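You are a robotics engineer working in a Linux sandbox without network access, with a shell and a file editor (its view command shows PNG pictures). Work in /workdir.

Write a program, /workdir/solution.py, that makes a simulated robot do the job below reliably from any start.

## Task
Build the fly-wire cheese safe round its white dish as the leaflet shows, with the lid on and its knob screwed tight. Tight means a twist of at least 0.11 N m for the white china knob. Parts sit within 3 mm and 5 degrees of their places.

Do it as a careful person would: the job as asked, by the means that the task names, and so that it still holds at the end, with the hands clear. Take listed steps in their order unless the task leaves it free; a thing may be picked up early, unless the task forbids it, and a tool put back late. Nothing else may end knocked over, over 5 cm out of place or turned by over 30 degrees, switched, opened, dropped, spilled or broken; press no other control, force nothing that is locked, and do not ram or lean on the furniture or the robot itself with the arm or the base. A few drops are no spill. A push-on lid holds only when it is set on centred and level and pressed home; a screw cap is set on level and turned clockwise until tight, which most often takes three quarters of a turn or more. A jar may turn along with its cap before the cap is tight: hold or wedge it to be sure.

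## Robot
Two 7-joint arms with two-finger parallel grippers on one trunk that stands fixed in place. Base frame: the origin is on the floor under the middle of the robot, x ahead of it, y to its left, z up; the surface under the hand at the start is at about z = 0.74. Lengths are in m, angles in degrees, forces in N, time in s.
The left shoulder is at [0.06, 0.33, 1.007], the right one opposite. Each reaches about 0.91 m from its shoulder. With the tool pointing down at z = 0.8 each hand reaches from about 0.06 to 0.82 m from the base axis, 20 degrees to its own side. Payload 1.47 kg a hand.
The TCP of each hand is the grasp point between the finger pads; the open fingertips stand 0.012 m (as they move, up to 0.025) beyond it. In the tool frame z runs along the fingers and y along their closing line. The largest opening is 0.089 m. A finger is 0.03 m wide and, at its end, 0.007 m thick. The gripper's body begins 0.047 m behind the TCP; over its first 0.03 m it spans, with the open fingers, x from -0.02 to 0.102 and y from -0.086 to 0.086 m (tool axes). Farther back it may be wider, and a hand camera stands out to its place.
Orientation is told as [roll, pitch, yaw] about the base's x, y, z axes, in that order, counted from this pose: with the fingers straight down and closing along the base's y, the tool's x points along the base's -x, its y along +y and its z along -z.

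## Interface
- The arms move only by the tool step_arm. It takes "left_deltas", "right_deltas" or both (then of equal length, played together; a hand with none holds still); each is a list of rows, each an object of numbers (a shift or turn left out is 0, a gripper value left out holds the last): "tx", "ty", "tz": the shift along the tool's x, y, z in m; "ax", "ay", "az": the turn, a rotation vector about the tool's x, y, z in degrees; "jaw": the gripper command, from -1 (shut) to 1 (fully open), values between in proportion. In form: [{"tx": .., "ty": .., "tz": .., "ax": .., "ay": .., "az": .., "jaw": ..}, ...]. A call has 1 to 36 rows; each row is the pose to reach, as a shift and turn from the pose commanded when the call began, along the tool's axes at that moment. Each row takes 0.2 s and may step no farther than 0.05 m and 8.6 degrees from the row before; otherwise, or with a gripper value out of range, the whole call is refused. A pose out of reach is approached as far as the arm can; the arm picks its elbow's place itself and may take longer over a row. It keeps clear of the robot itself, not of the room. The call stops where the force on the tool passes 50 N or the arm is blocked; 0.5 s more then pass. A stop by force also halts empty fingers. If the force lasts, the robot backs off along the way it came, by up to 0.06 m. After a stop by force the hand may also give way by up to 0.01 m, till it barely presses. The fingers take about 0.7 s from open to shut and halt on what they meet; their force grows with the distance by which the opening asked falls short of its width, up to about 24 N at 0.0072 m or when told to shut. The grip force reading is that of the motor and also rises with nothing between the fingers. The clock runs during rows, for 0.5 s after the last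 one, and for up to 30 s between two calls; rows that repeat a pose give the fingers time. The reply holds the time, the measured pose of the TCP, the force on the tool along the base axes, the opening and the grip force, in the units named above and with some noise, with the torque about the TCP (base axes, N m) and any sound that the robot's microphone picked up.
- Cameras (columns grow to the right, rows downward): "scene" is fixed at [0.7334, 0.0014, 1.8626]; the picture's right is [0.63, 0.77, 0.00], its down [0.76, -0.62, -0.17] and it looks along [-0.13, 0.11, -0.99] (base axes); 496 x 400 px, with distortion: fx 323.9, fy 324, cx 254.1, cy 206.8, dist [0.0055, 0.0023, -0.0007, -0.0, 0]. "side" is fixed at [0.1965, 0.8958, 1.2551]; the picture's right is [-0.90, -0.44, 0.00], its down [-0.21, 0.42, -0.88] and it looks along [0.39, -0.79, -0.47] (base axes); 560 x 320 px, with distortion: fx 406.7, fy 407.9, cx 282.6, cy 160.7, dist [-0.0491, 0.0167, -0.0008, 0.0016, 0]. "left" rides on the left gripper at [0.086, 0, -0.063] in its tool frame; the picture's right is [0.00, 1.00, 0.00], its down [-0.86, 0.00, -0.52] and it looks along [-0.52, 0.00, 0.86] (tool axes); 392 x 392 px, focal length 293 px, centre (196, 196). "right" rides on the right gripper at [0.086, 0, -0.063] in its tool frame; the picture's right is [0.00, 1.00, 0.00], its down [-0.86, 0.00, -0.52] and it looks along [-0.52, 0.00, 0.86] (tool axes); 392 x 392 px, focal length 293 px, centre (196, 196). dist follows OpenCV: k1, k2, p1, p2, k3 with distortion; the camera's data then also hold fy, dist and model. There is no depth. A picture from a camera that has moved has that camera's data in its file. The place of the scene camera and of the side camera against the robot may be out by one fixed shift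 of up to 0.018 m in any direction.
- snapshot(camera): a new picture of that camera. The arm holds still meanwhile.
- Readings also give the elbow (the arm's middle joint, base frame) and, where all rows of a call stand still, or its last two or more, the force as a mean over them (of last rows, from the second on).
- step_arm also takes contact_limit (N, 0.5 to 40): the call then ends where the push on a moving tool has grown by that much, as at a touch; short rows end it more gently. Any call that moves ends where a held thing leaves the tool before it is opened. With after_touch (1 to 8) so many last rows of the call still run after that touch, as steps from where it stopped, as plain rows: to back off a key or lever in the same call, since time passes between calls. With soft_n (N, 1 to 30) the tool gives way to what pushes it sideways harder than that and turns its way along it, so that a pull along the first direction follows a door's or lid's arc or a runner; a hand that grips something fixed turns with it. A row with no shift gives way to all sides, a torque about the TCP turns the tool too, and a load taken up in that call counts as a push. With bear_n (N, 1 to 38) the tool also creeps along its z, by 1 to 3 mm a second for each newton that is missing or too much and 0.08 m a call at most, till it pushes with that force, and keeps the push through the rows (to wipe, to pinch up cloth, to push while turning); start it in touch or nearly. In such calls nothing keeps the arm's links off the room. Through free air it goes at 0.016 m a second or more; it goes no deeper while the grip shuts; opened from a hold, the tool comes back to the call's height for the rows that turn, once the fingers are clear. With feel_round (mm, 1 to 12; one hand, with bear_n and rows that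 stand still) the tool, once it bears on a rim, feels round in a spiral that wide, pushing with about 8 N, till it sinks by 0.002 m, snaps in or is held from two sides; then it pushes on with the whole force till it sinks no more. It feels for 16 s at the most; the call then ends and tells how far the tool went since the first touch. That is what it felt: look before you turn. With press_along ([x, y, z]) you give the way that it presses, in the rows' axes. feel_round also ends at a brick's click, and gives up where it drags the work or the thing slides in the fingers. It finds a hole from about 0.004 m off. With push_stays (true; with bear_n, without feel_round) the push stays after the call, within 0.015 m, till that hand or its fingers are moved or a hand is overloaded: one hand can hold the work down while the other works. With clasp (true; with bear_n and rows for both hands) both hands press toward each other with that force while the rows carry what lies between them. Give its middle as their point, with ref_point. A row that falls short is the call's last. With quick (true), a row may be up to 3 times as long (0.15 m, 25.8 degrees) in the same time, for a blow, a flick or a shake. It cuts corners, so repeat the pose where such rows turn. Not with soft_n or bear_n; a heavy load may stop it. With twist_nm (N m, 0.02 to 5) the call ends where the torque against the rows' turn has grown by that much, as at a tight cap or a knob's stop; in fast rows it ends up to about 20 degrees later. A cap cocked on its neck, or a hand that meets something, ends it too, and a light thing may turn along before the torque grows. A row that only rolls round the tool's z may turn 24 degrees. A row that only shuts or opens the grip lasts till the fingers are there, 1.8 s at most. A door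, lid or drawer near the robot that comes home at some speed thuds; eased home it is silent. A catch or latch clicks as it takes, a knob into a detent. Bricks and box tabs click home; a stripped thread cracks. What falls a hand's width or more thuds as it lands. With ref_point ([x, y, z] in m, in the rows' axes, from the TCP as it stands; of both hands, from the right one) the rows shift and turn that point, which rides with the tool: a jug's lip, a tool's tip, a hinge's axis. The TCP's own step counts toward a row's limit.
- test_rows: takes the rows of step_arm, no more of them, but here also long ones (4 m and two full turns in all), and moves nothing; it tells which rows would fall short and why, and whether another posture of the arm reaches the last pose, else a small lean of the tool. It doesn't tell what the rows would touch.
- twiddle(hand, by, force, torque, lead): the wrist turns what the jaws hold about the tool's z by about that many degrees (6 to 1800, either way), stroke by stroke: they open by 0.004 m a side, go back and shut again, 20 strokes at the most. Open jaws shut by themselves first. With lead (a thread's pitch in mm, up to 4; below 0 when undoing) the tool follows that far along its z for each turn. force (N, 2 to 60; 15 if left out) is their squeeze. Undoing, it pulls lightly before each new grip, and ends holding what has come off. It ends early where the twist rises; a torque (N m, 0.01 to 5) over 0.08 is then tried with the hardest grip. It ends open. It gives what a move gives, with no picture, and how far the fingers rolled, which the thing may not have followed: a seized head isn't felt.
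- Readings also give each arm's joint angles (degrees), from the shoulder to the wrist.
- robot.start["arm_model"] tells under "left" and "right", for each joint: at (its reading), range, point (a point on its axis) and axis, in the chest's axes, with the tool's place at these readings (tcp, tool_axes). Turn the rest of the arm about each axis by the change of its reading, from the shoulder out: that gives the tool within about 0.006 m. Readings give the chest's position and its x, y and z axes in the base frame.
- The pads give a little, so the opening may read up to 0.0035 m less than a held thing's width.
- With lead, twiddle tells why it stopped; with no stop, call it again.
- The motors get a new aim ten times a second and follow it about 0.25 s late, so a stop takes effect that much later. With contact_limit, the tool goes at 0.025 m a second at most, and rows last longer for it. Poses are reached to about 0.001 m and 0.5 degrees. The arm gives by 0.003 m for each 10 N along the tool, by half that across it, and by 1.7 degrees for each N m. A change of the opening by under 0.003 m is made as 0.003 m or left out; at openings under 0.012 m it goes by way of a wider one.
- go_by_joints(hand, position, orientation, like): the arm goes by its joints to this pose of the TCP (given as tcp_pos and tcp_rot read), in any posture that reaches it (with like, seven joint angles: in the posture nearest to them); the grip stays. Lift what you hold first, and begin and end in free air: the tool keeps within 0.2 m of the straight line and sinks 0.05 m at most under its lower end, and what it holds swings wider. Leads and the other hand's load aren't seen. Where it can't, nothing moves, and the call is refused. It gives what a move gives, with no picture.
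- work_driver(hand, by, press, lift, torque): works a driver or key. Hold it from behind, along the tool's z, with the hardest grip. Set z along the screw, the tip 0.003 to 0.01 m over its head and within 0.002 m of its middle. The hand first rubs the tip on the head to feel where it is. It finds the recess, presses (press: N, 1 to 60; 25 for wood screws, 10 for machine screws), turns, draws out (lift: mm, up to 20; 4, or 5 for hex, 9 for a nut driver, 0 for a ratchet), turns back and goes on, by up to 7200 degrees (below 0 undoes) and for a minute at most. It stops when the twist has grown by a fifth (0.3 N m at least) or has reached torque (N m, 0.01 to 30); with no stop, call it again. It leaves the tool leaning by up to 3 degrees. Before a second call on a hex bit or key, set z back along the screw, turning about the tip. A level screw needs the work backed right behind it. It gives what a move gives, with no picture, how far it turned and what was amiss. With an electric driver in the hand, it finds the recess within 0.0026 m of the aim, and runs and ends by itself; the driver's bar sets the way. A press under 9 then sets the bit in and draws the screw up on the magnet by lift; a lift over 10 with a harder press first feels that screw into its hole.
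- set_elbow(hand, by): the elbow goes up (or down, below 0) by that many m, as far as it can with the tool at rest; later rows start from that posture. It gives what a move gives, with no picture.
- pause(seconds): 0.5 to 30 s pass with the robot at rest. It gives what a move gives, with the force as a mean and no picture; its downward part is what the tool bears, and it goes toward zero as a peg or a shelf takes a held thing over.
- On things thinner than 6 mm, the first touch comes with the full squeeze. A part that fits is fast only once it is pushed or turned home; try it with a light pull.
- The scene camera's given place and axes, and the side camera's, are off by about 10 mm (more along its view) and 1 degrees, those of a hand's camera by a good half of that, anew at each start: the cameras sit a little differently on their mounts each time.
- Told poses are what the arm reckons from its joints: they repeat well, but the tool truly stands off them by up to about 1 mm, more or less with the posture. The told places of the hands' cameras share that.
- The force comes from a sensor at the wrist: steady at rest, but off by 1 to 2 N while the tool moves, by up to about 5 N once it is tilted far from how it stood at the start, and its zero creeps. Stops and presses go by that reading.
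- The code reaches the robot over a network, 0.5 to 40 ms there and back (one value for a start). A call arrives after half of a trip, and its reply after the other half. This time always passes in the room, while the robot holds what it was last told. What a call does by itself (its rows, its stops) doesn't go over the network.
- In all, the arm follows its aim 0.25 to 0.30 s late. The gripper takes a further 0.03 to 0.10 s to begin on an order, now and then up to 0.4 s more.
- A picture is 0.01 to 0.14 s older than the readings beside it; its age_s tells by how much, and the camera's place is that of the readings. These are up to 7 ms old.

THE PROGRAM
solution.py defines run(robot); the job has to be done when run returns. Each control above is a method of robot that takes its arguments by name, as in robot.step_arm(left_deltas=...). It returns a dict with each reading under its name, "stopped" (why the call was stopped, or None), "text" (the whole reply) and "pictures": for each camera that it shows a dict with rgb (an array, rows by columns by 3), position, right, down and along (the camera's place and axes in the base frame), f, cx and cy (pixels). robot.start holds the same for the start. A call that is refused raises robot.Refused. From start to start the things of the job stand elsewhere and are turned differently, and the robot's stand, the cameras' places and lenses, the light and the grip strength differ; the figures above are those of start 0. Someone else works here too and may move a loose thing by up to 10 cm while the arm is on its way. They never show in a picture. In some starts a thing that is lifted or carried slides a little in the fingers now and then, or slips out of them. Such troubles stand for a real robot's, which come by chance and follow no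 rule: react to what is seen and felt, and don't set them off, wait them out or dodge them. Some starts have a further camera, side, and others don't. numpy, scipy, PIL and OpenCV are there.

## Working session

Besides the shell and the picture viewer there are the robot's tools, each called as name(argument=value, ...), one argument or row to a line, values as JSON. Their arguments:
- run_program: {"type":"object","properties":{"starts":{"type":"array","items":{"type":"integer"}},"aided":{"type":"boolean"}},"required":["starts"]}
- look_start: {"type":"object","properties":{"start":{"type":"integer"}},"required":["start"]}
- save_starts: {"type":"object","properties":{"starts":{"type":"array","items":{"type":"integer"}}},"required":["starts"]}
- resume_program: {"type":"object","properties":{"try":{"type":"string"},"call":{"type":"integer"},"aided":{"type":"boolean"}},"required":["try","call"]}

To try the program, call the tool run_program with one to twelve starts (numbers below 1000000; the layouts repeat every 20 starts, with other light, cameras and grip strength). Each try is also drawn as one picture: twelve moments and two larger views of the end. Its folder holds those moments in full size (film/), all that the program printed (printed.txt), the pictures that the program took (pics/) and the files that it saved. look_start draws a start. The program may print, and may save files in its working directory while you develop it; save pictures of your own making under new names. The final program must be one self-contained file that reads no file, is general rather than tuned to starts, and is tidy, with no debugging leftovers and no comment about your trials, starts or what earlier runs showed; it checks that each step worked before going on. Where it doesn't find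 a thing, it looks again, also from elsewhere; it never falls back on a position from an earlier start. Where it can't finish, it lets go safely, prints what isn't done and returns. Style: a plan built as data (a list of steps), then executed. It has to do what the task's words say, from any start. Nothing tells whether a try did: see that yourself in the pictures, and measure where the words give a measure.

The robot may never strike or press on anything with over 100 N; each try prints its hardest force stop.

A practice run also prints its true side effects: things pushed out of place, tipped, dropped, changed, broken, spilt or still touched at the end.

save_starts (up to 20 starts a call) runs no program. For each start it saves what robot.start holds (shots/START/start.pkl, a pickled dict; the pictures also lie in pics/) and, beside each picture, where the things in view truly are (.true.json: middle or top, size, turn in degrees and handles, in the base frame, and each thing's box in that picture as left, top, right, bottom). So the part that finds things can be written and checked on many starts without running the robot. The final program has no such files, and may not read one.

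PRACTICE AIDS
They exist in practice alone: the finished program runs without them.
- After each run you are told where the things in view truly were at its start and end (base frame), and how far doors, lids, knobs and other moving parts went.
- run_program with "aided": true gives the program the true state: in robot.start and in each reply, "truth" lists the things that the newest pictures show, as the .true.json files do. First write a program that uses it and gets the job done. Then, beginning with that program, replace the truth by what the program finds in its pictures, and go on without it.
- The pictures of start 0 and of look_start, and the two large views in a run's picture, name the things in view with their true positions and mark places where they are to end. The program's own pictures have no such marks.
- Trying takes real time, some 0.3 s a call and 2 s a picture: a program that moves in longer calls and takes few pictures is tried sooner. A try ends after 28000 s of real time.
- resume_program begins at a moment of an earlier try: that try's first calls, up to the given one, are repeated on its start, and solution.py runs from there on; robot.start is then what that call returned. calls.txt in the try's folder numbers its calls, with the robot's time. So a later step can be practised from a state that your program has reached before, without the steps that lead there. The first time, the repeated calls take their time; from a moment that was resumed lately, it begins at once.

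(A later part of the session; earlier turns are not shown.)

run_program(
  starts=[117,118,119,120,121,122,123,124,125,126,127,128],
)

```text
start 117: the program ran to its end; ended at 767 s after 481 calls; force stops 0; side effects: none; picture: runs/051_start117/film.png
truly, at the start (base frame, m): oak safe base middle [0.736, -0.085, 0.751], turned 95.0 degrees; grooved corner post middle [0.454, 0.235, 0.811], turned -64.0 degrees; fly-wire panel middle [0.599, 0.135, 0.798], turned -91.0 degrees; grooved corner post middle [0.477, 0.187, 0.811], turned 26.0 degrees; fly-wire panel middle [0.645, 0.135, 0.798], turned -91.0 degrees; grooved corner post middle [0.5, 0.138, 0.811], turned -64.0 degrees; fly-wire panel middle [0.691, 0.134, 0.798], turned -91.0 degrees; grooved corner post middle [0.524, 0.089, 0.811], turned -154.0 degrees; fly-wire panel middle [0.737, 0.133, 0.798], turned -91.0 degrees; white cheese dish middle [0.707, 0.308, 0.754], turned -102.0 degrees; square top frame middle [0.548, -0.3, 0.747], turned -176.0 degrees; green safe lid middle [0.804, -0.393, 0.759], turned -99.0 degrees; white china knob middle [0.589, -0.491, 0.754], turned 78.0 degrees; post rack middle [0.489, 0.162, 0.751], turned -64.0 degrees; panel rack middle [0.668, 0.134, 0.75], turned -91.0 degrees; living room light switch middle [0.55, -0.637, 1.15], slid to -0.0 (shut 0.0, open 0.003)
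truly, at the end (base frame, m): oak safe base middle [0.59, -0.084, 0.751], turned 95.0 degrees; grooved corner post middle [0.669, -0.149, 0.811], turned 95.0 degrees; fly-wire panel middle [0.662, -0.078, 0.814], turned -85.0 degrees; grooved corner post middle [0.656, -0.006, 0.811], turned -175.0 degrees; fly-wire panel middle [0.598, -0.156, 0.814], turned 5.0 degrees; grooved corner post middle [0.525, -0.163, 0.811], turned 5.0 degrees; fly-wire panel middle [0.625, 0.125, 0.763], turned -102.0 degrees; grooved corner post middle [0.512, -0.019, 0.811], turned -85.0 degrees; fly-wire panel middle [0.584, -0.012, 0.814], turned 6.0 degrees; white cheese dish middle [0.59, -0.084, 0.77], turned -96.0 degrees; square top frame middle [0.548, -0.3, 0.747], turned -176.0 degrees; green safe lid middle [0.804, -0.393, 0.759], turned -99.0 degrees; white china knob middle [0.589, -0.491, 0.754], turned 78.0 degrees; living room light switch middle [0.55, -0.637, 1.15], slid to -0.0 (shut 0.0, open 0.003)
truly, parts that move: living room light switch slides from 0 (shut) to 3 (open) mm: -0 at the start, -0 to -0 on the way, -0 at the end
slide panel 3 into the grooves: the panel has slipped out of the fingers
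slide panel 4 into the grooves: the panel_rack is not where it was
slide panel 4 into the grooves: the panel_rack is not where it was
slide panel 4 into the grooves: the panel_rack is not where it was
slide panel 4 into the grooves: the panel_rack is not where it was
Not done: slide panel 4 into the grooves; set the top frame on the pegs; put the lid on; set the knob on its stud; screw the knob tight; take the hands clear

start 118: the program ran to its end; ended at 752 s after 483 calls; force stops 0; side effects: none; picture: runs/051_start118/film.png
truly, at the start (base frame, m): oak safe base middle [0.656, -0.011, 0.751], turned -89.0 degrees; grooved corner post middle [0.501, 0.281, 0.811], turned -80.0 degrees; fly-wire panel middle [0.639, 0.227, 0.798], turned -86.0 degrees; grooved corner post middle [0.511, 0.228, 0.811], turned 10.0 degrees; fly-wire panel middle [0.685, 0.23, 0.798], turned -86.0 degrees; grooved corner post middle [0.52, 0.175, 0.811], turned -80.0 degrees; fly-wire panel middle [0.731, 0.234, 0.798], turned -86.0 degrees; grooved corner post middle [0.53, 0.121, 0.811], turned -170.0 degrees; fly-wire panel middle [0.777, 0.237, 0.798], turned -86.0 degrees; white cheese dish middle [0.698, 0.411, 0.754], turned 134.0 degrees; square top frame middle [0.589, -0.268, 0.747], turned -101.0 degrees; green safe lid middle [0.786, -0.197, 0.759], turned -90.0 degrees; white china knob middle [0.57, -0.471, 0.754], turned -28.0 degrees; post rack middle [0.515, 0.201, 0.751], turned -80.0 degrees; panel rack middle [0.708, 0.232, 0.75], turned -86.0 degrees
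truly, at the end (base frame, m): oak safe base middle [0.599, -0.011, 0.751], turned -74.0 degrees; grooved corner post middle [0.687, -0.061, 0.811], turned 106.0 degrees; fly-wire panel middle [0.618, -0.08, 0.814], turned 15.0 degrees; grooved corner post middle [0.549, -0.099, 0.811], turned 16.0 degrees; fly-wire panel middle [0.669, 0.008, 0.814], turned 105.0 degrees; grooved corner post middle [0.649, 0.078, 0.811], turned -164.0 degrees; fly-wire panel middle [0.529, -0.029, 0.814], turned 105.0 degrees; grooved corner post middle [0.51, 0.039, 0.811], turned -74.0 degrees; fly-wire panel middle [0.58, 0.059, 0.814], turned -165.0 degrees; white cheese dish middle [0.6, -0.011, 0.77], turned 87.0 degrees; square top frame middle [0.599, -0.011, 0.874], turned 105.0 degrees; green safe lid middle [0.599, -0.011, 0.892], turned -166.0 degrees; white china knob middle [0.599, -0.011, 0.916], turned -104.0 degrees; living room light switch middle [0.6, -0.537, 1.15], slid to -0.0 (shut 0.0, open 0.003)
truly, parts that move: living room light switch slides from 0 (shut) to 3 (open) mm: -0 at the start, -0 to -0 on the way, -0 at the end
The cheese safe is built and its knob is tight.

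start 119: the program ran to its end; ended at 655 s after 424 calls; force stops 0; side effects: none; picture: runs/051_start119/film.png
truly, at the start (base frame, m): oak safe base middle [0.471, 0.056, 0.751], turned 89.0 degrees; grooved corner post middle [0.398, 0.362, 0.811], turned -78.0 degrees; fly-wire panel middle [0.621, 0.284, 0.798], turned -99.0 degrees; grooved corner post middle [0.409, 0.31, 0.811], turned 12.0 degrees; fly-wire panel middle [0.666, 0.276, 0.798], turned -99.0 degrees; grooved corner post middle [0.421, 0.257, 0.811], turned -78.0 degrees; fly-wire panel middle [0.712, 0.269, 0.798], turned -99.0 degrees; grooved corner post middle [0.432, 0.204, 0.811], turned -168.0 degrees; fly-wire panel middle [0.757, 0.262, 0.798], turned -99.0 degrees; white cheese dish middle [0.706, 0.475, 0.754], turned 20.0 degrees; square top frame middle [0.567, -0.199, 0.747], turned 89.0 degrees; green safe lid middle [0.686, 0.061, 0.759], turned 155.0 degrees; white china knob middle [0.748, -0.102, 0.754], turned -155.0 degrees; post rack middle [0.415, 0.283, 0.751], turned -78.0 degrees; panel rack middle [0.689, 0.273, 0.75], turned -99.0 degrees
truly, at the end (base frame, m): oak safe base middle [0.471, 0.056, 0.751], turned 89.0 degrees; grooved corner post middle [0.541, -0.018, 0.811], turned 89.0 degrees; fly-wire panel middle [0.543, 0.054, 0.814], turned -92.0 degrees; grooved corner post middle [0.545, 0.126, 0.811], turned 179.0 degrees; fly-wire panel middle [0.469, -0.016, 0.814], turned -2.0 degrees; grooved corner post middle [0.397, -0.014, 0.811], turned -1.0 degrees; fly-wire panel middle [0.473, 0.128, 0.814], turned 178.0 degrees; grooved corner post middle [0.401, 0.129, 0.811], turned -91.0 degrees; fly-wire panel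 middle [0.399, 0.058, 0.814], turned 88.0 degrees; white cheese dish middle [0.471, 0.055, 0.77], turned -161.0 degrees; square top frame middle [0.471, 0.056, 0.874], turned -2.0 degrees; green safe lid middle [0.471, 0.056, 0.892], turned 87.0 degrees; white china knob middle [0.471, 0.056, 0.916], turned 116.0 degrees; living room light switch middle [0.5, -0.487, 1.15], slid to -0.0 (shut 0.0, open 0.003)
truly, parts that move: living room light switch slides from 0 (shut) to 3 (open) mm: -0 at the start, -0 to -0 on the way, -0 at the end
The cheese safe is built and its knob is tight.

start 120: the program ran to its end; ended at 664 s after 422 calls; force stops 0; side effects: none; picture: runs/051_start120/film.png
truly, at the start (base frame, m): oak safe base middle [0.566, 0.012, 0.751], turned 146.0 degrees; grooved corner post middle [0.468, 0.385, 0.811], turned -73.0 degrees; fly-wire panel middle [0.651, 0.235, 0.798], turned -68.0 degrees; grooved corner post middle [0.483, 0.333, 0.811], turned 17.0 degrees; fly-wire panel middle [0.694, 0.252, 0.798], turned -68.0 degrees; grooved corner post middle [0.499, 0.281, 0.811], turned -73.0 degrees; fly-wire panel middle [0.736, 0.269, 0.798], turned -68.0 degrees; grooved corner post middle [0.515, 0.23, 0.811], turned -163.0 degrees; fly-wire panel middle [0.779, 0.286, 0.798], turned -68.0 degrees; white cheese dish middle [0.663, 0.478, 0.754], turned 108.0 degrees; square top frame middle [0.519, -0.289, 0.747], turned -92.0 degrees; green safe lid middle [0.82, -0.231, 0.759], turned -172.0 degrees; white china knob middle [0.724, -0.352, 0.754], turned -78.0 degrees; post rack middle [0.491, 0.307, 0.751], turned -73.0 degrees; living room light switch middle [0.55, -0.487, 1.15], slid to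 -0.0 (shut 0.0, open 0.003)
truly, at the end (base frame, m): oak safe base middle [0.566, 0.012, 0.751], turned 146.0 degrees; grooved corner post middle [0.666, 0.031, 0.811], turned 146.0 degrees; fly-wire panel middle [0.625, -0.029, 0.814], turned 55.0 degrees; grooved corner post middle [0.585, -0.088, 0.811], turned 56.0 degrees; fly-wire panel middle [0.606, 0.071, 0.814], turned 145.0 degrees; grooved corner post middle [0.547, 0.112, 0.811], turned -124.0 degrees; fly-wire panel middle [0.525, -0.048, 0.814], turned 146.0 degrees; grooved corner post middle [0.466, -0.007, 0.811], turned -34.0 degrees; fly-wire panel middle [0.507, 0.053, 0.814], turned -124.0 degrees; white cheese dish middle [0.566, 0.011, 0.77], turned 73.0 degrees; square top frame middle [0.566, 0.012, 0.874], turned 55.0 degrees; green safe lid middle [0.566, 0.012, 0.892], turned -35.0 degrees; white china knob middle [0.566, 0.012, 0.916], turned 72.0 degrees; living room light switch middle [0.55, -0.487, 1.15], slid to -0.0 (shut 0.0, open 0.003)
truly, parts that move: living room light switch slides from 0 (shut) to 3 (open) mm: -0 at the start, -0 to -0 on the way, -0 at the end
The cheese safe is built and its knob is tight.

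start 121: the program ran to its end; ended at 667 s after 432 calls; force stops 0; side effects: none; picture: runs/051_start121/film.png
truly, at the start (base frame, m): oak safe base middle [0.662, -0.021, 0.751], turned -89.0 degrees; grooved corner post middle [0.463, 0.309, 0.811], turned -77.0 degrees; fly-wire panel middle [0.592, 0.176, 0.798], turned -83.0 degrees; grooved corner post middle [0.476, 0.256, 0.811], turned 13.0 degrees; fly-wire panel middle [0.638, 0.182, 0.798], turned -83.0 degrees; grooved corner post middle [0.488, 0.204, 0.811], turned -77.0 degrees; fly-wire panel middle [0.683, 0.187, 0.798], turned -83.0 degrees; grooved corner post middle [0.5, 0.151, 0.811], turned -167.0 degrees; fly-wire panel middle [0.729, 0.193, 0.798], turned -83.0 degrees; white cheese dish middle [0.66, 0.388, 0.754], turned 171.0 degrees; square top frame middle [0.502, -0.279, 0.747], turned -5.0 degrees; green safe lid middle [0.762, -0.354, 0.759], turned 156.0 degrees; white china knob middle [0.726, -0.194, 0.754], turned 59.0 degrees; post rack middle [0.482, 0.23, 0.751], turned -77.0 degrees; panel rack middle [0.66, 0.185, 0.75], turned -83.0 degrees
truly, at the end (base frame, m): oak safe base middle [0.584, -0.041, 0.751], turned -90.0 degrees; grooved corner post middle [0.657, -0.113, 0.811], turned 90.0 degrees; fly-wire panel middle [0.656, -0.041, 0.814], turned -90.0 degrees; grooved corner post middle [0.656, 0.031, 0.811], turned -180.0 degrees; fly-wire panel middle [0.585, -0.113, 0.814], turned 0.0 degrees; grooved corner post middle [0.513, -0.114, 0.811], turned 1.0 degrees; fly-wire panel middle [0.585, 0.031, 0.814], turned -180.0 degrees; grooved corner post middle [0.512, 0.03, 0.811], turned -89.0 degrees; fly-wire panel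 middle [0.513, -0.041, 0.814], turned -90.0 degrees; white cheese dish middle [0.585, -0.041, 0.77], turned 172.0 degrees; square top frame middle [0.584, -0.041, 0.874], turned 0.0 degrees; green safe lid middle [0.584, -0.041, 0.892], turned 179.0 degrees; white china knob middle [0.584, -0.041, 0.916], turned 58.0 degrees; living room light switch middle [0.55, -0.537, 1.15], slid to -0.0 (shut 0.0, open 0.003)
truly, parts that move: living room light switch slides from 0 (shut) to 3 (open) mm: -0 at the start, -0 to -0 on the way, -0 at the end
The cheese safe is built and its knob is tight.

start 122: the program ran to its end; ended at 634 s after 418 calls; force stops 0; side effects: none; picture: runs/051_start122/film.png
truly, at the start (base frame, m): oak safe base middle [0.533, -0.03, 0.751], turned -89.0 degrees; grooved corner post middle [0.392, 0.151, 0.811], turned -103.0 degrees; fly-wire panel middle [0.523, 0.198, 0.798], turned -83.0 degrees; grooved corner post middle [0.38, 0.099, 0.811], turned -13.0 degrees; fly-wire panel middle [0.569, 0.204, 0.798], turned -83.0 degrees; grooved corner post middle [0.367, 0.046, 0.811], turned -103.0 degrees; fly-wire panel middle [0.614, 0.209, 0.798], turned -83.0 degrees; grooved corner post middle [0.355, -0.006, 0.811], turned 167.0 degrees; fly-wire panel middle [0.66, 0.214, 0.798], turned -83.0 degrees; white cheese dish middle [0.46, 0.401, 0.754], turned 97.0 degrees; square top frame middle [0.467, -0.23, 0.747], turned -88.0 degrees; green safe lid middle [0.672, -0.344, 0.759], turned 173.0 degrees; white china knob middle [0.426, -0.435, 0.754], turned -61.0 degrees; post rack middle [0.374, 0.072, 0.751], turned -103.0 degrees; panel rack middle [0.591, 0.206, 0.75], turned -83.0 degrees
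truly, at the end (base frame, m): oak safe base middle [0.534, -0.03, 0.751], turned -89.0 degrees; grooved corner post middle [0.606, -0.101, 0.811], turned 91.0 degrees; fly-wire panel middle [0.606, -0.029, 0.814], turned -90.0 degrees; grooved corner post middle [0.605, 0.043, 0.811], turned -179.0 degrees; fly-wire panel middle [0.534, -0.102, 0.814], turned -180.0 degrees; grooved corner post middle [0.462, -0.103, 0.811], turned 1.0 degrees; fly-wire panel middle [0.533, 0.042, 0.814], turned -180.0 degrees; grooved corner post middle [0.461, 0.041, 0.811], turned -89.0 degrees; fly-wire panel middle [0.462, -0.03, 0.814], turned 90.0 degrees; white cheese dish middle [0.534, -0.03, 0.77], turned 159.0 degrees; square top frame middle [0.534, -0.03, 0.874], turned -90.0 degrees; green safe lid middle [0.534, -0.03, 0.892], turned 179.0 degrees; white china knob middle [0.534, -0.03, 0.916], turned -62.0 degrees; living room light switch middle [0.45, -0.587, 1.15], slid to -0.0 (shut 0.0, open 0.003)
truly, parts that move: living room light switch slides from 0 (shut) to 3 (open) mm: -0 at the start, -0 to -0 on the way, -0 at the end
The cheese safe is built and its knob is tight.

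start 123: the program ran to its end; ended at 680 s after 438 calls; force stops 0; side effects: none; picture: runs/051_start123/film.png
truly, at the start (base frame, m): oak safe base middle [0.499, -0.056, 0.751], turned -102.0 degrees; grooved corner post middle [0.448, 0.254, 0.811], turned -87.0 degrees; fly-wire panel middle [0.649, 0.222, 0.798], turned -114.0 degrees; grooved corner post middle [0.451, 0.2, 0.811], turned 3.0 degrees; fly-wire panel middle [0.691, 0.204, 0.798], turned -114.0 degrees; grooved corner post middle [0.454, 0.146, 0.811], turned -87.0 degrees; fly-wire panel middle [0.733, 0.185, 0.798], turned -114.0 degrees; grooved corner post middle [0.457, 0.092, 0.811], turned -177.0 degrees; fly-wire panel middle [0.775, 0.166, 0.798], turned -114.0 degrees; white cheese dish middle [0.502, 0.393, 0.754], turned -31.0 degrees; square top frame middle [0.52, -0.262, 0.747], turned -90.0 degrees; green safe lid middle [0.723, -0.242, 0.759], turned 163.0 degrees; white china knob middle [0.553, -0.441, 0.754], turned -10.0 degrees; post rack middle [0.452, 0.173, 0.751], turned -87.0 degrees; panel rack middle [0.712, 0.194, 0.75], turned -114.0 degrees
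truly, at the end (base frame, m): oak safe base middle [0.519, -0.054, 0.751], turned -87.0 degrees; grooved corner post middle [0.595, -0.122, 0.811], turned 94.0 degrees; fly-wire panel middle [0.591, -0.05, 0.814], turned 93.0 degrees; grooved corner post middle [0.587, 0.022, 0.811], turned -177.0 degrees; fly-wire panel middle [0.522, -0.126, 0.814], turned -177.0 degrees; grooved corner post middle [0.451, -0.13, 0.811], turned 3.0 degrees; fly-wire panel middle [0.515, 0.018, 0.814], turned 3.0 degrees; grooved corner post middle [0.443, 0.014, 0.811], turned -87.0 degrees; fly-wire panel middle [0.447, -0.057, 0.814], turned -87.0 degrees; white cheese dish middle [0.519, -0.055, 0.77], turned -119.0 degrees; square top frame middle [0.519, -0.054, 0.874], turned -87.0 degrees; green safe lid middle [0.519, -0.054, 0.892], turned -178.0 degrees; white china knob middle [0.519, -0.054, 0.916], turned -7.0 degrees; living room light switch middle [0.55, -0.587, 1.15], slid to -0.0 (shut 0.0, open 0.003)
truly, parts that move: living room light switch slides from 0 (shut) to 3 (open) mm: -0 at the start, -0 to -0 on the way, -0 at the end
The cheese safe is built and its knob is tight.

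start 124: the program ran to its end; ended at 662 s after 439 calls; force stops 0; side effects: none; picture: runs/051_start124/film.png
truly, at the start (base frame, m): oak safe base middle [0.402, -0.175, 0.751], turned -123.0 degrees; grooved corner post middle [0.355, 0.19, 0.811], turned -123.0 degrees; fly-wire panel middle [0.436, 0.045, 0.798], turned -88.0 degrees; grooved corner post middle [0.326, 0.144, 0.811], turned -33.0 degrees; fly-wire panel middle [0.482, 0.046, 0.798], turned -88.0 degrees; grooved corner post middle [0.297, 0.099, 0.811], turned -123.0 degrees; fly-wire panel middle [0.528, 0.048, 0.798], turned -88.0 degrees; grooved corner post middle [0.268, 0.053, 0.811], turned 147.0 degrees; fly-wire panel middle [0.574, 0.049, 0.798], turned -88.0 degrees; white cheese dish middle [0.61, 0.248, 0.754], turned -180.0 degrees; square top frame middle [0.343, -0.432, 0.747], turned -120.0 degrees; green safe lid middle [0.625, -0.457, 0.759], turned -91.0 degrees; white china knob middle [0.568, -0.229, 0.754], turned 96.0 degrees; post rack middle [0.312, 0.122, 0.751], turned -123.0 degrees; cheese safe leaflet middle [0.736, -0.122, 0.873], turned -96.0 degrees; panel rack middle [0.505, 0.047, 0.75], turned -88.0 degrees
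truly, at the end (base frame, m): oak safe base middle [0.402, -0.175, 0.751], turned -123.0 degrees; grooved corner post middle [0.502, -0.154, 0.811], turned 147.0 degrees; fly-wire panel middle [0.462, -0.215, 0.814], turned -123.0 degrees; grooved corner post middle [0.423, -0.275, 0.811], turned 57.0 degrees; fly-wire panel middle [0.362, -0.236, 0.814], turned 147.0 degrees; grooved corner post middle [0.302, -0.196, 0.811], turned -33.0 degrees; fly-wire panel middle [0.442, -0.115, 0.814], turned 147.0 degrees; grooved corner post middle [0.381, -0.076, 0.811], turned -123.0 degrees; fly-wire panel middle [0.342, -0.136, 0.814], turned -123.0 degrees; white cheese dish middle [0.402, -0.176, 0.77], turned 147.0 degrees; square top frame middle [0.402, -0.175, 0.874], turned -124.0 degrees; green safe lid middle [0.402, -0.175, 0.892], turned -34.0 degrees; white china knob middle [0.402, -0.175, 0.916], turned 153.0 degrees
The cheese safe is built and its knob is tight.

start 125: the program ran to its end; ended at 698 s after 453 calls; force stops 0; side effects: none; picture: runs/051_start125/film.png
truly, at the start (base frame, m): oak safe base middle [0.509, -0.039, 0.751], turned 85.0 degrees; grooved corner post middle [0.487, 0.285, 0.811], turned -69.0 degrees; fly-wire panel middle [0.661, 0.208, 0.798], turned -102.0 degrees; grooved corner post middle [0.506, 0.235, 0.811], turned 21.0 degrees; fly-wire panel middle [0.706, 0.198, 0.798], turned -102.0 degrees; grooved corner post middle [0.526, 0.184, 0.811], turned -69.0 degrees; fly-wire panel middle [0.751, 0.189, 0.798], turned -102.0 degrees; grooved corner post middle [0.545, 0.134, 0.811], turned -159.0 degrees; fly-wire panel middle [0.796, 0.179, 0.798], turned -102.0 degrees;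 white cheese dish middle [0.725, 0.373, 0.754], turned -88.0 degrees; square top frame middle [0.58, -0.345, 0.747], turned -108.0 degrees; green safe lid middle [0.727, -0.103, 0.759], turned 4.0 degrees; white china knob middle [0.778, -0.313, 0.754], turned -104.0 degrees; post rack middle [0.516, 0.21, 0.751], turned -69.0 degrees
truly, at the end (base frame, m): oak safe base middle [0.509, -0.038, 0.751], turned 85.0 degrees; grooved corner post middle [0.575, -0.116, 0.811], turned 85.0 degrees; fly-wire panel middle [0.581, -0.044, 0.814], turned 85.0 degrees; grooved corner post middle [0.587, 0.027, 0.811], turned 175.0 degrees; fly-wire panel middle [0.503, -0.11, 0.814], turned -5.0 degrees; grooved corner post middle [0.431, -0.104, 0.811], turned -5.0 degrees; fly-wire panel middle [0.516, 0.033, 0.814], turned -5.0 degrees; grooved corner post middle [0.444, 0.039, 0.811], turned -95.0 degrees; fly-wire panel middle [0.437, -0.032, 0.814], turned 85.0 degrees; white cheese dish middle [0.51, -0.039, 0.77], turned 178.0 degrees; square top frame middle [0.509, -0.038, 0.874], turned -5.0 degrees; green safe lid middle [0.509, -0.038, 0.892], turned 84.0 degrees; white china knob middle [0.509, -0.038, 0.916], turned -13.0 degrees; living room light switch middle [0.55, -0.587, 1.15], slid to -0.0 (shut 0.0, open 0.003)
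truly, parts that move: living room light switch slides from 0 (shut) to 3 (open) mm: -0 at the start, -0 to -0 on the way, -0 at the end
The cheese safe is built and its knob is tight.

start 126: the program ran to its end; ended at 619 s after 406 calls; force stops 0; side effects: none; picture: runs/051_start126/film.png
truly, at the start (base frame, m): oak safe base middle [0.572, -0.037, 0.751], turned -89.0 degrees; grooved corner post middle [0.46, 0.259, 0.811], turned -90.0 degrees; fly-wire panel middle [0.592, 0.153, 0.798], turned -58.0 degrees; grooved corner post middle [0.46, 0.205, 0.811], turned 0.0 degrees; fly-wire panel middle [0.632, 0.177, 0.798], turned -58.0 degrees; grooved corner post middle [0.46, 0.151, 0.811], turned -90.0 degrees; fly-wire panel middle [0.671, 0.201, 0.798], turned -58.0 degrees; grooved corner post middle [0.46, 0.097, 0.811], turned -180.0 degrees; fly-wire panel middle [0.71, 0.225, 0.798], turned -58.0 degrees; white cheese dish middle [0.478, 0.383, 0.754], turned -115.0 degrees; square top frame middle [0.503, -0.477, 0.747], turned -174.0 degrees; green safe lid middle [0.487, -0.268, 0.759], turned -62.0 degrees; white china knob middle [0.694, -0.433, 0.754], turned 119.0 degrees; post rack middle [0.46, 0.178, 0.751], turned -90.0 degrees; panel rack middle [0.651, 0.189, 0.75], turned -58.0 degrees
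truly, at the end (base frame, m): oak safe base middle [0.572, -0.037, 0.751], turned -89.0 degrees; grooved corner post middle [0.645, -0.108, 0.811], turned 91.0 degrees; fly-wire panel middle [0.644, -0.036, 0.814], turned -89.0 degrees; grooved corner post middle [0.643, 0.036, 0.811], turned -179.0 degrees; fly-wire panel middle [0.573, -0.11, 0.814], turned -179.0 degrees; grooved corner post middle [0.501, -0.11, 0.811], turned 1.0 degrees; fly-wire panel middle [0.571, 0.035, 0.814], turned 0.0 degrees; grooved corner post middle [0.499, 0.034, 0.811], turned -89.0 degrees; fly-wire panel middle [0.5, -0.038, 0.814], turned -90.0 degrees; white cheese dish middle [0.572, -0.037, 0.77], turned 157.0 degrees; square top frame middle [0.572, -0.037, 0.874], turned -180.0 degrees; green safe lid middle [0.572, -0.037, 0.892], turned -90.0 degrees; white china knob middle [0.572, -0.037, 0.916], turned 123.0 degrees; living room light switch middle [0.5, -0.587, 1.15], slid to -0.0 (shut 0.0, open 0.003)
truly, parts that move: living room light switch slides from 0 (shut) to 3 (open) mm: -0 at the start, -0 to -0 on the way, -0 at the end
The cheese safe is built and its knob is tight.

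start 127: the program ran to its end; ended at 813 s after 525 calls; force stops 0; side effects: none; picture: runs/051_start127/film.png
truly, at the start (base frame, m): oak safe base middle [0.682, -0.052, 0.751], turned -92.0 degrees; grooved corner post middle [0.503, 0.18, 0.811], turned -96.0 degrees; fly-wire panel middle [0.583, 0.174, 0.798], turned -96.0 degrees; grooved corner post middle [0.497, 0.126, 0.811], turned -6.0 degrees; fly-wire panel middle [0.629, 0.169, 0.798], turned -96.0 degrees; grooved corner post middle [0.492, 0.072, 0.811], turned -96.0 degrees; fly-wire panel middle [0.675, 0.164, 0.798], turned -96.0 degrees; grooved corner post middle [0.486, 0.019, 0.811], turned 174.0 degrees; fly-wire panel middle [0.721, 0.159, 0.798], turned -96.0 degrees; white cheese dish middle [0.768, 0.368, 0.754], turned -4.0 degrees; square top frame middle [0.533, -0.421, 0.747], turned 72.0 degrees; green safe lid middle [0.778, -0.285, 0.759], turned -115.0 degrees; white china knob middle [0.693, -0.466, 0.754], turned -178.0 degrees; post rack middle [0.494, 0.099, 0.751], turned -96.0 degrees
truly, at the end (base frame, m): oak safe base middle [0.546, -0.133, 0.751], turned -92.0 degrees; grooved corner post middle [0.616, -0.208, 0.811], turned 88.0 degrees; fly-wire panel middle [0.618, -0.136, 0.814], turned -92.0 degrees; grooved corner post middle [0.621, -0.064, 0.811], turned 178.0 degrees; fly-wire panel middle [0.543, -0.205, 0.814], turned 178.0 degrees; grooved corner post middle [0.472, -0.203, 0.811], turned -2.0 degrees; fly-wire panel middle [0.549, -0.061, 0.814], turned -2.0 degrees; grooved corner post middle [0.477, -0.059, 0.811], turned -92.0 degrees; fly-wire panel middle [0.474, -0.13, 0.814], turned -92.0 degrees;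 white cheese dish middle [0.546, -0.134, 0.77], turned -98.0 degrees; square top frame middle [0.546, -0.133, 0.874], turned 87.0 degrees; green safe lid middle [0.546, -0.133, 0.892], turned -93.0 degrees; white china knob middle [0.546, -0.133, 0.916], turned 179.0 degrees; living room light switch middle [0.55, -0.587, 1.15], slid to -0.0 (shut 0.0, open 0.003)
truly, parts that move: living room light switch slides from 0 (shut) to 3 (open) mm: -0 at the start, -0 to -0 on the way, -0 at the end
put the dish into the recess: the dish does not go into its seat
The cheese safe is built and its knob is tight.

start 128: the program ran to its end; ended at 626 s after 287 calls; force stops 0; side effects: none; picture: runs/051_start128/film.png
truly, at the start (base frame, m): oak safe base middle [0.496, -0.124, 0.751], turned 12.0 degrees; grooved corner post middle [0.517, 0.172, 0.811], turned -118.0 degrees; fly-wire panel middle [0.644, 0.097, 0.798], turned -57.0 degrees; grooved corner post middle [0.491, 0.125, 0.811], turned -28.0 degrees; fly-wire panel middle [0.683, 0.122, 0.798], turned -57.0 degrees; grooved corner post middle [0.466, 0.077, 0.811], turned -118.0 degrees; fly-wire panel middle [0.722, 0.147, 0.798], turned -57.0 degrees; grooved corner post middle [0.441, 0.029, 0.811], turned 152.0 degrees; fly-wire panel middle [0.76, 0.171, 0.798], turned -57.0 degrees; white cheese dish middle [0.595, 0.329, 0.754], turned 173.0 degrees; square top frame middle [0.568, -0.421, 0.747], turned -95.0 degrees; green safe lid middle [0.712, -0.222, 0.759], turned -14.0 degrees; white china knob middle [0.851, -0.31, 0.754], turned -85.0 degrees; post rack middle [0.479, 0.101, 0.751], turned -118.0 degrees; panel rack middle [0.702, 0.134, 0.75],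 turned -57.0 degrees
truly, at the end (base frame, m): oak safe base middle [0.515, -0.122, 0.751], turned -3.0 degrees; grooved corner post middle [0.517, 0.172, 0.811], turned -118.0 degrees; fly-wire panel middle [0.644, 0.097, 0.798], turned -57.0 degrees; grooved corner post middle [0.584, -0.198, 0.811], turned 87.0 degrees; fly-wire panel middle [0.683, 0.122, 0.798], turned -57.0 degrees; grooved corner post middle [0.632, 0.002, 0.75], turned 16.0 degrees; fly-wire panel middle [0.722, 0.147, 0.798], turned -57.0 degrees; grooved corner post middle [0.441, 0.029, 0.811], turned 152.0 degrees; fly-wire panel middle [0.76, 0.171, 0.798], turned -57.0 degrees; white cheese dish middle [0.515, -0.123, 0.77], turned 108.0 degrees; square top frame middle [0.568, -0.421, 0.747], turned -95.0 degrees; green safe lid middle [0.712, -0.222, 0.759], turned -14.0 degrees; white china knob middle [0.851, -0.31, 0.754], turned -85.0 degrees; living room light switch middle [0.55, -0.637, 1.15], slid to -0.0 (shut 0.0, open 0.003)
truly, parts that move: living room light switch slides from 0 (shut) to 3 (open) mm: -0 at the start, -0 to -0 on the way, -0 at the end
stand post 2 in the base: the post has slipped out of the fingers
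stand post 2 in the base: the post is not where it was
stand post 2 in the base: the post is not where it was
stand post 2 in the base: the post is not where it was
Not done: stand post 2 in the base; stand post 3 in the base; stand post 4 in the base; see that the panels are still within reach; slide panel 1 into the grooves; slide panel 2 into the grooves; slide panel 3 into the grooves; slide panel 4 into the grooves; set the top frame on the pegs; put the lid on; set the knob on its stud; screw the knob tight; take the hands clear
```

```bash
cd /workdir; wc -l solution.py src/*.py; ls runs | tail -20; ls runs/051_start117 runs/051_start117/film; cat runs/051_start117/printed.txt; cat runs/051_start128/printed.txt; cat runs/051_start127/printed.txt
```

```text
  1700 solution.py
    68 src/00_head.py
   200 src/10_shapes.py
   165 src/20_vision.py
    97 src/30_search.py
   122 src/40_geometry.py
    75 src/50_arm.py
    53 src/55_parts.py
   220 src/60_scene.py
   186 src/70_planning.py
   325 src/80_skills.py
   175 src/90_plan.py
  3386 total
043_start102
044_start105
045_start106
046_start110
047_start115
048_start115
049_start115
050_start115
051_start117
051_start118
051_start119
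051_start120
051_start121
051_start122
051_start123
051_start124
051_start125
051_start126
051_start127
051_start128
runs/051_start117:
calls.txt
film
film.png
pics
printed.txt
solution.py

runs/051_start117/film:
00_0s.png
01_32s.png
02_80s.png
03_103s.png
04_132s.png
05_188s.png
06_239s.png
07_336s.png
08_416s.png
09_518s.png
10_712s.png
11_767s.png
slide panel 3 into the grooves: the panel has slipped out of the fingers
slide panel 4 into the grooves: the panel_rack is not where it was
slide panel 4 into the grooves: the panel_rack is not where it was
slide panel 4 into the grooves: the panel_rack is not where it was
slide panel 4 into the grooves: the panel_rack is not where it was
Not done: slide panel 4 into the grooves; set the top frame on the pegs; put the lid on; set the knob on its stud; screw the knob tight; take the hands clear
stand post 2 in the base: the post has slipped out of the fingers
stand post 2 in the base: the post is not where it was
stand post 2 in the base: the post is not where it was
stand post 2 in the base: the post is not where it was
Not done: stand post 2 in the base; stand post 3 in the base; stand post 4 in the base; see that the panels are still within reach; slide panel 1 into the grooves; slide panel 2 into the grooves; slide panel 3 into the grooves; slide panel 4 into the grooves; set the top frame on the pegs; put the lid on; set the knob on its stud; screw the knob tight; take the hands clear
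put the dish into the recess: the dish does not go into its seat
The cheese safe is built and its knob is tight.
```

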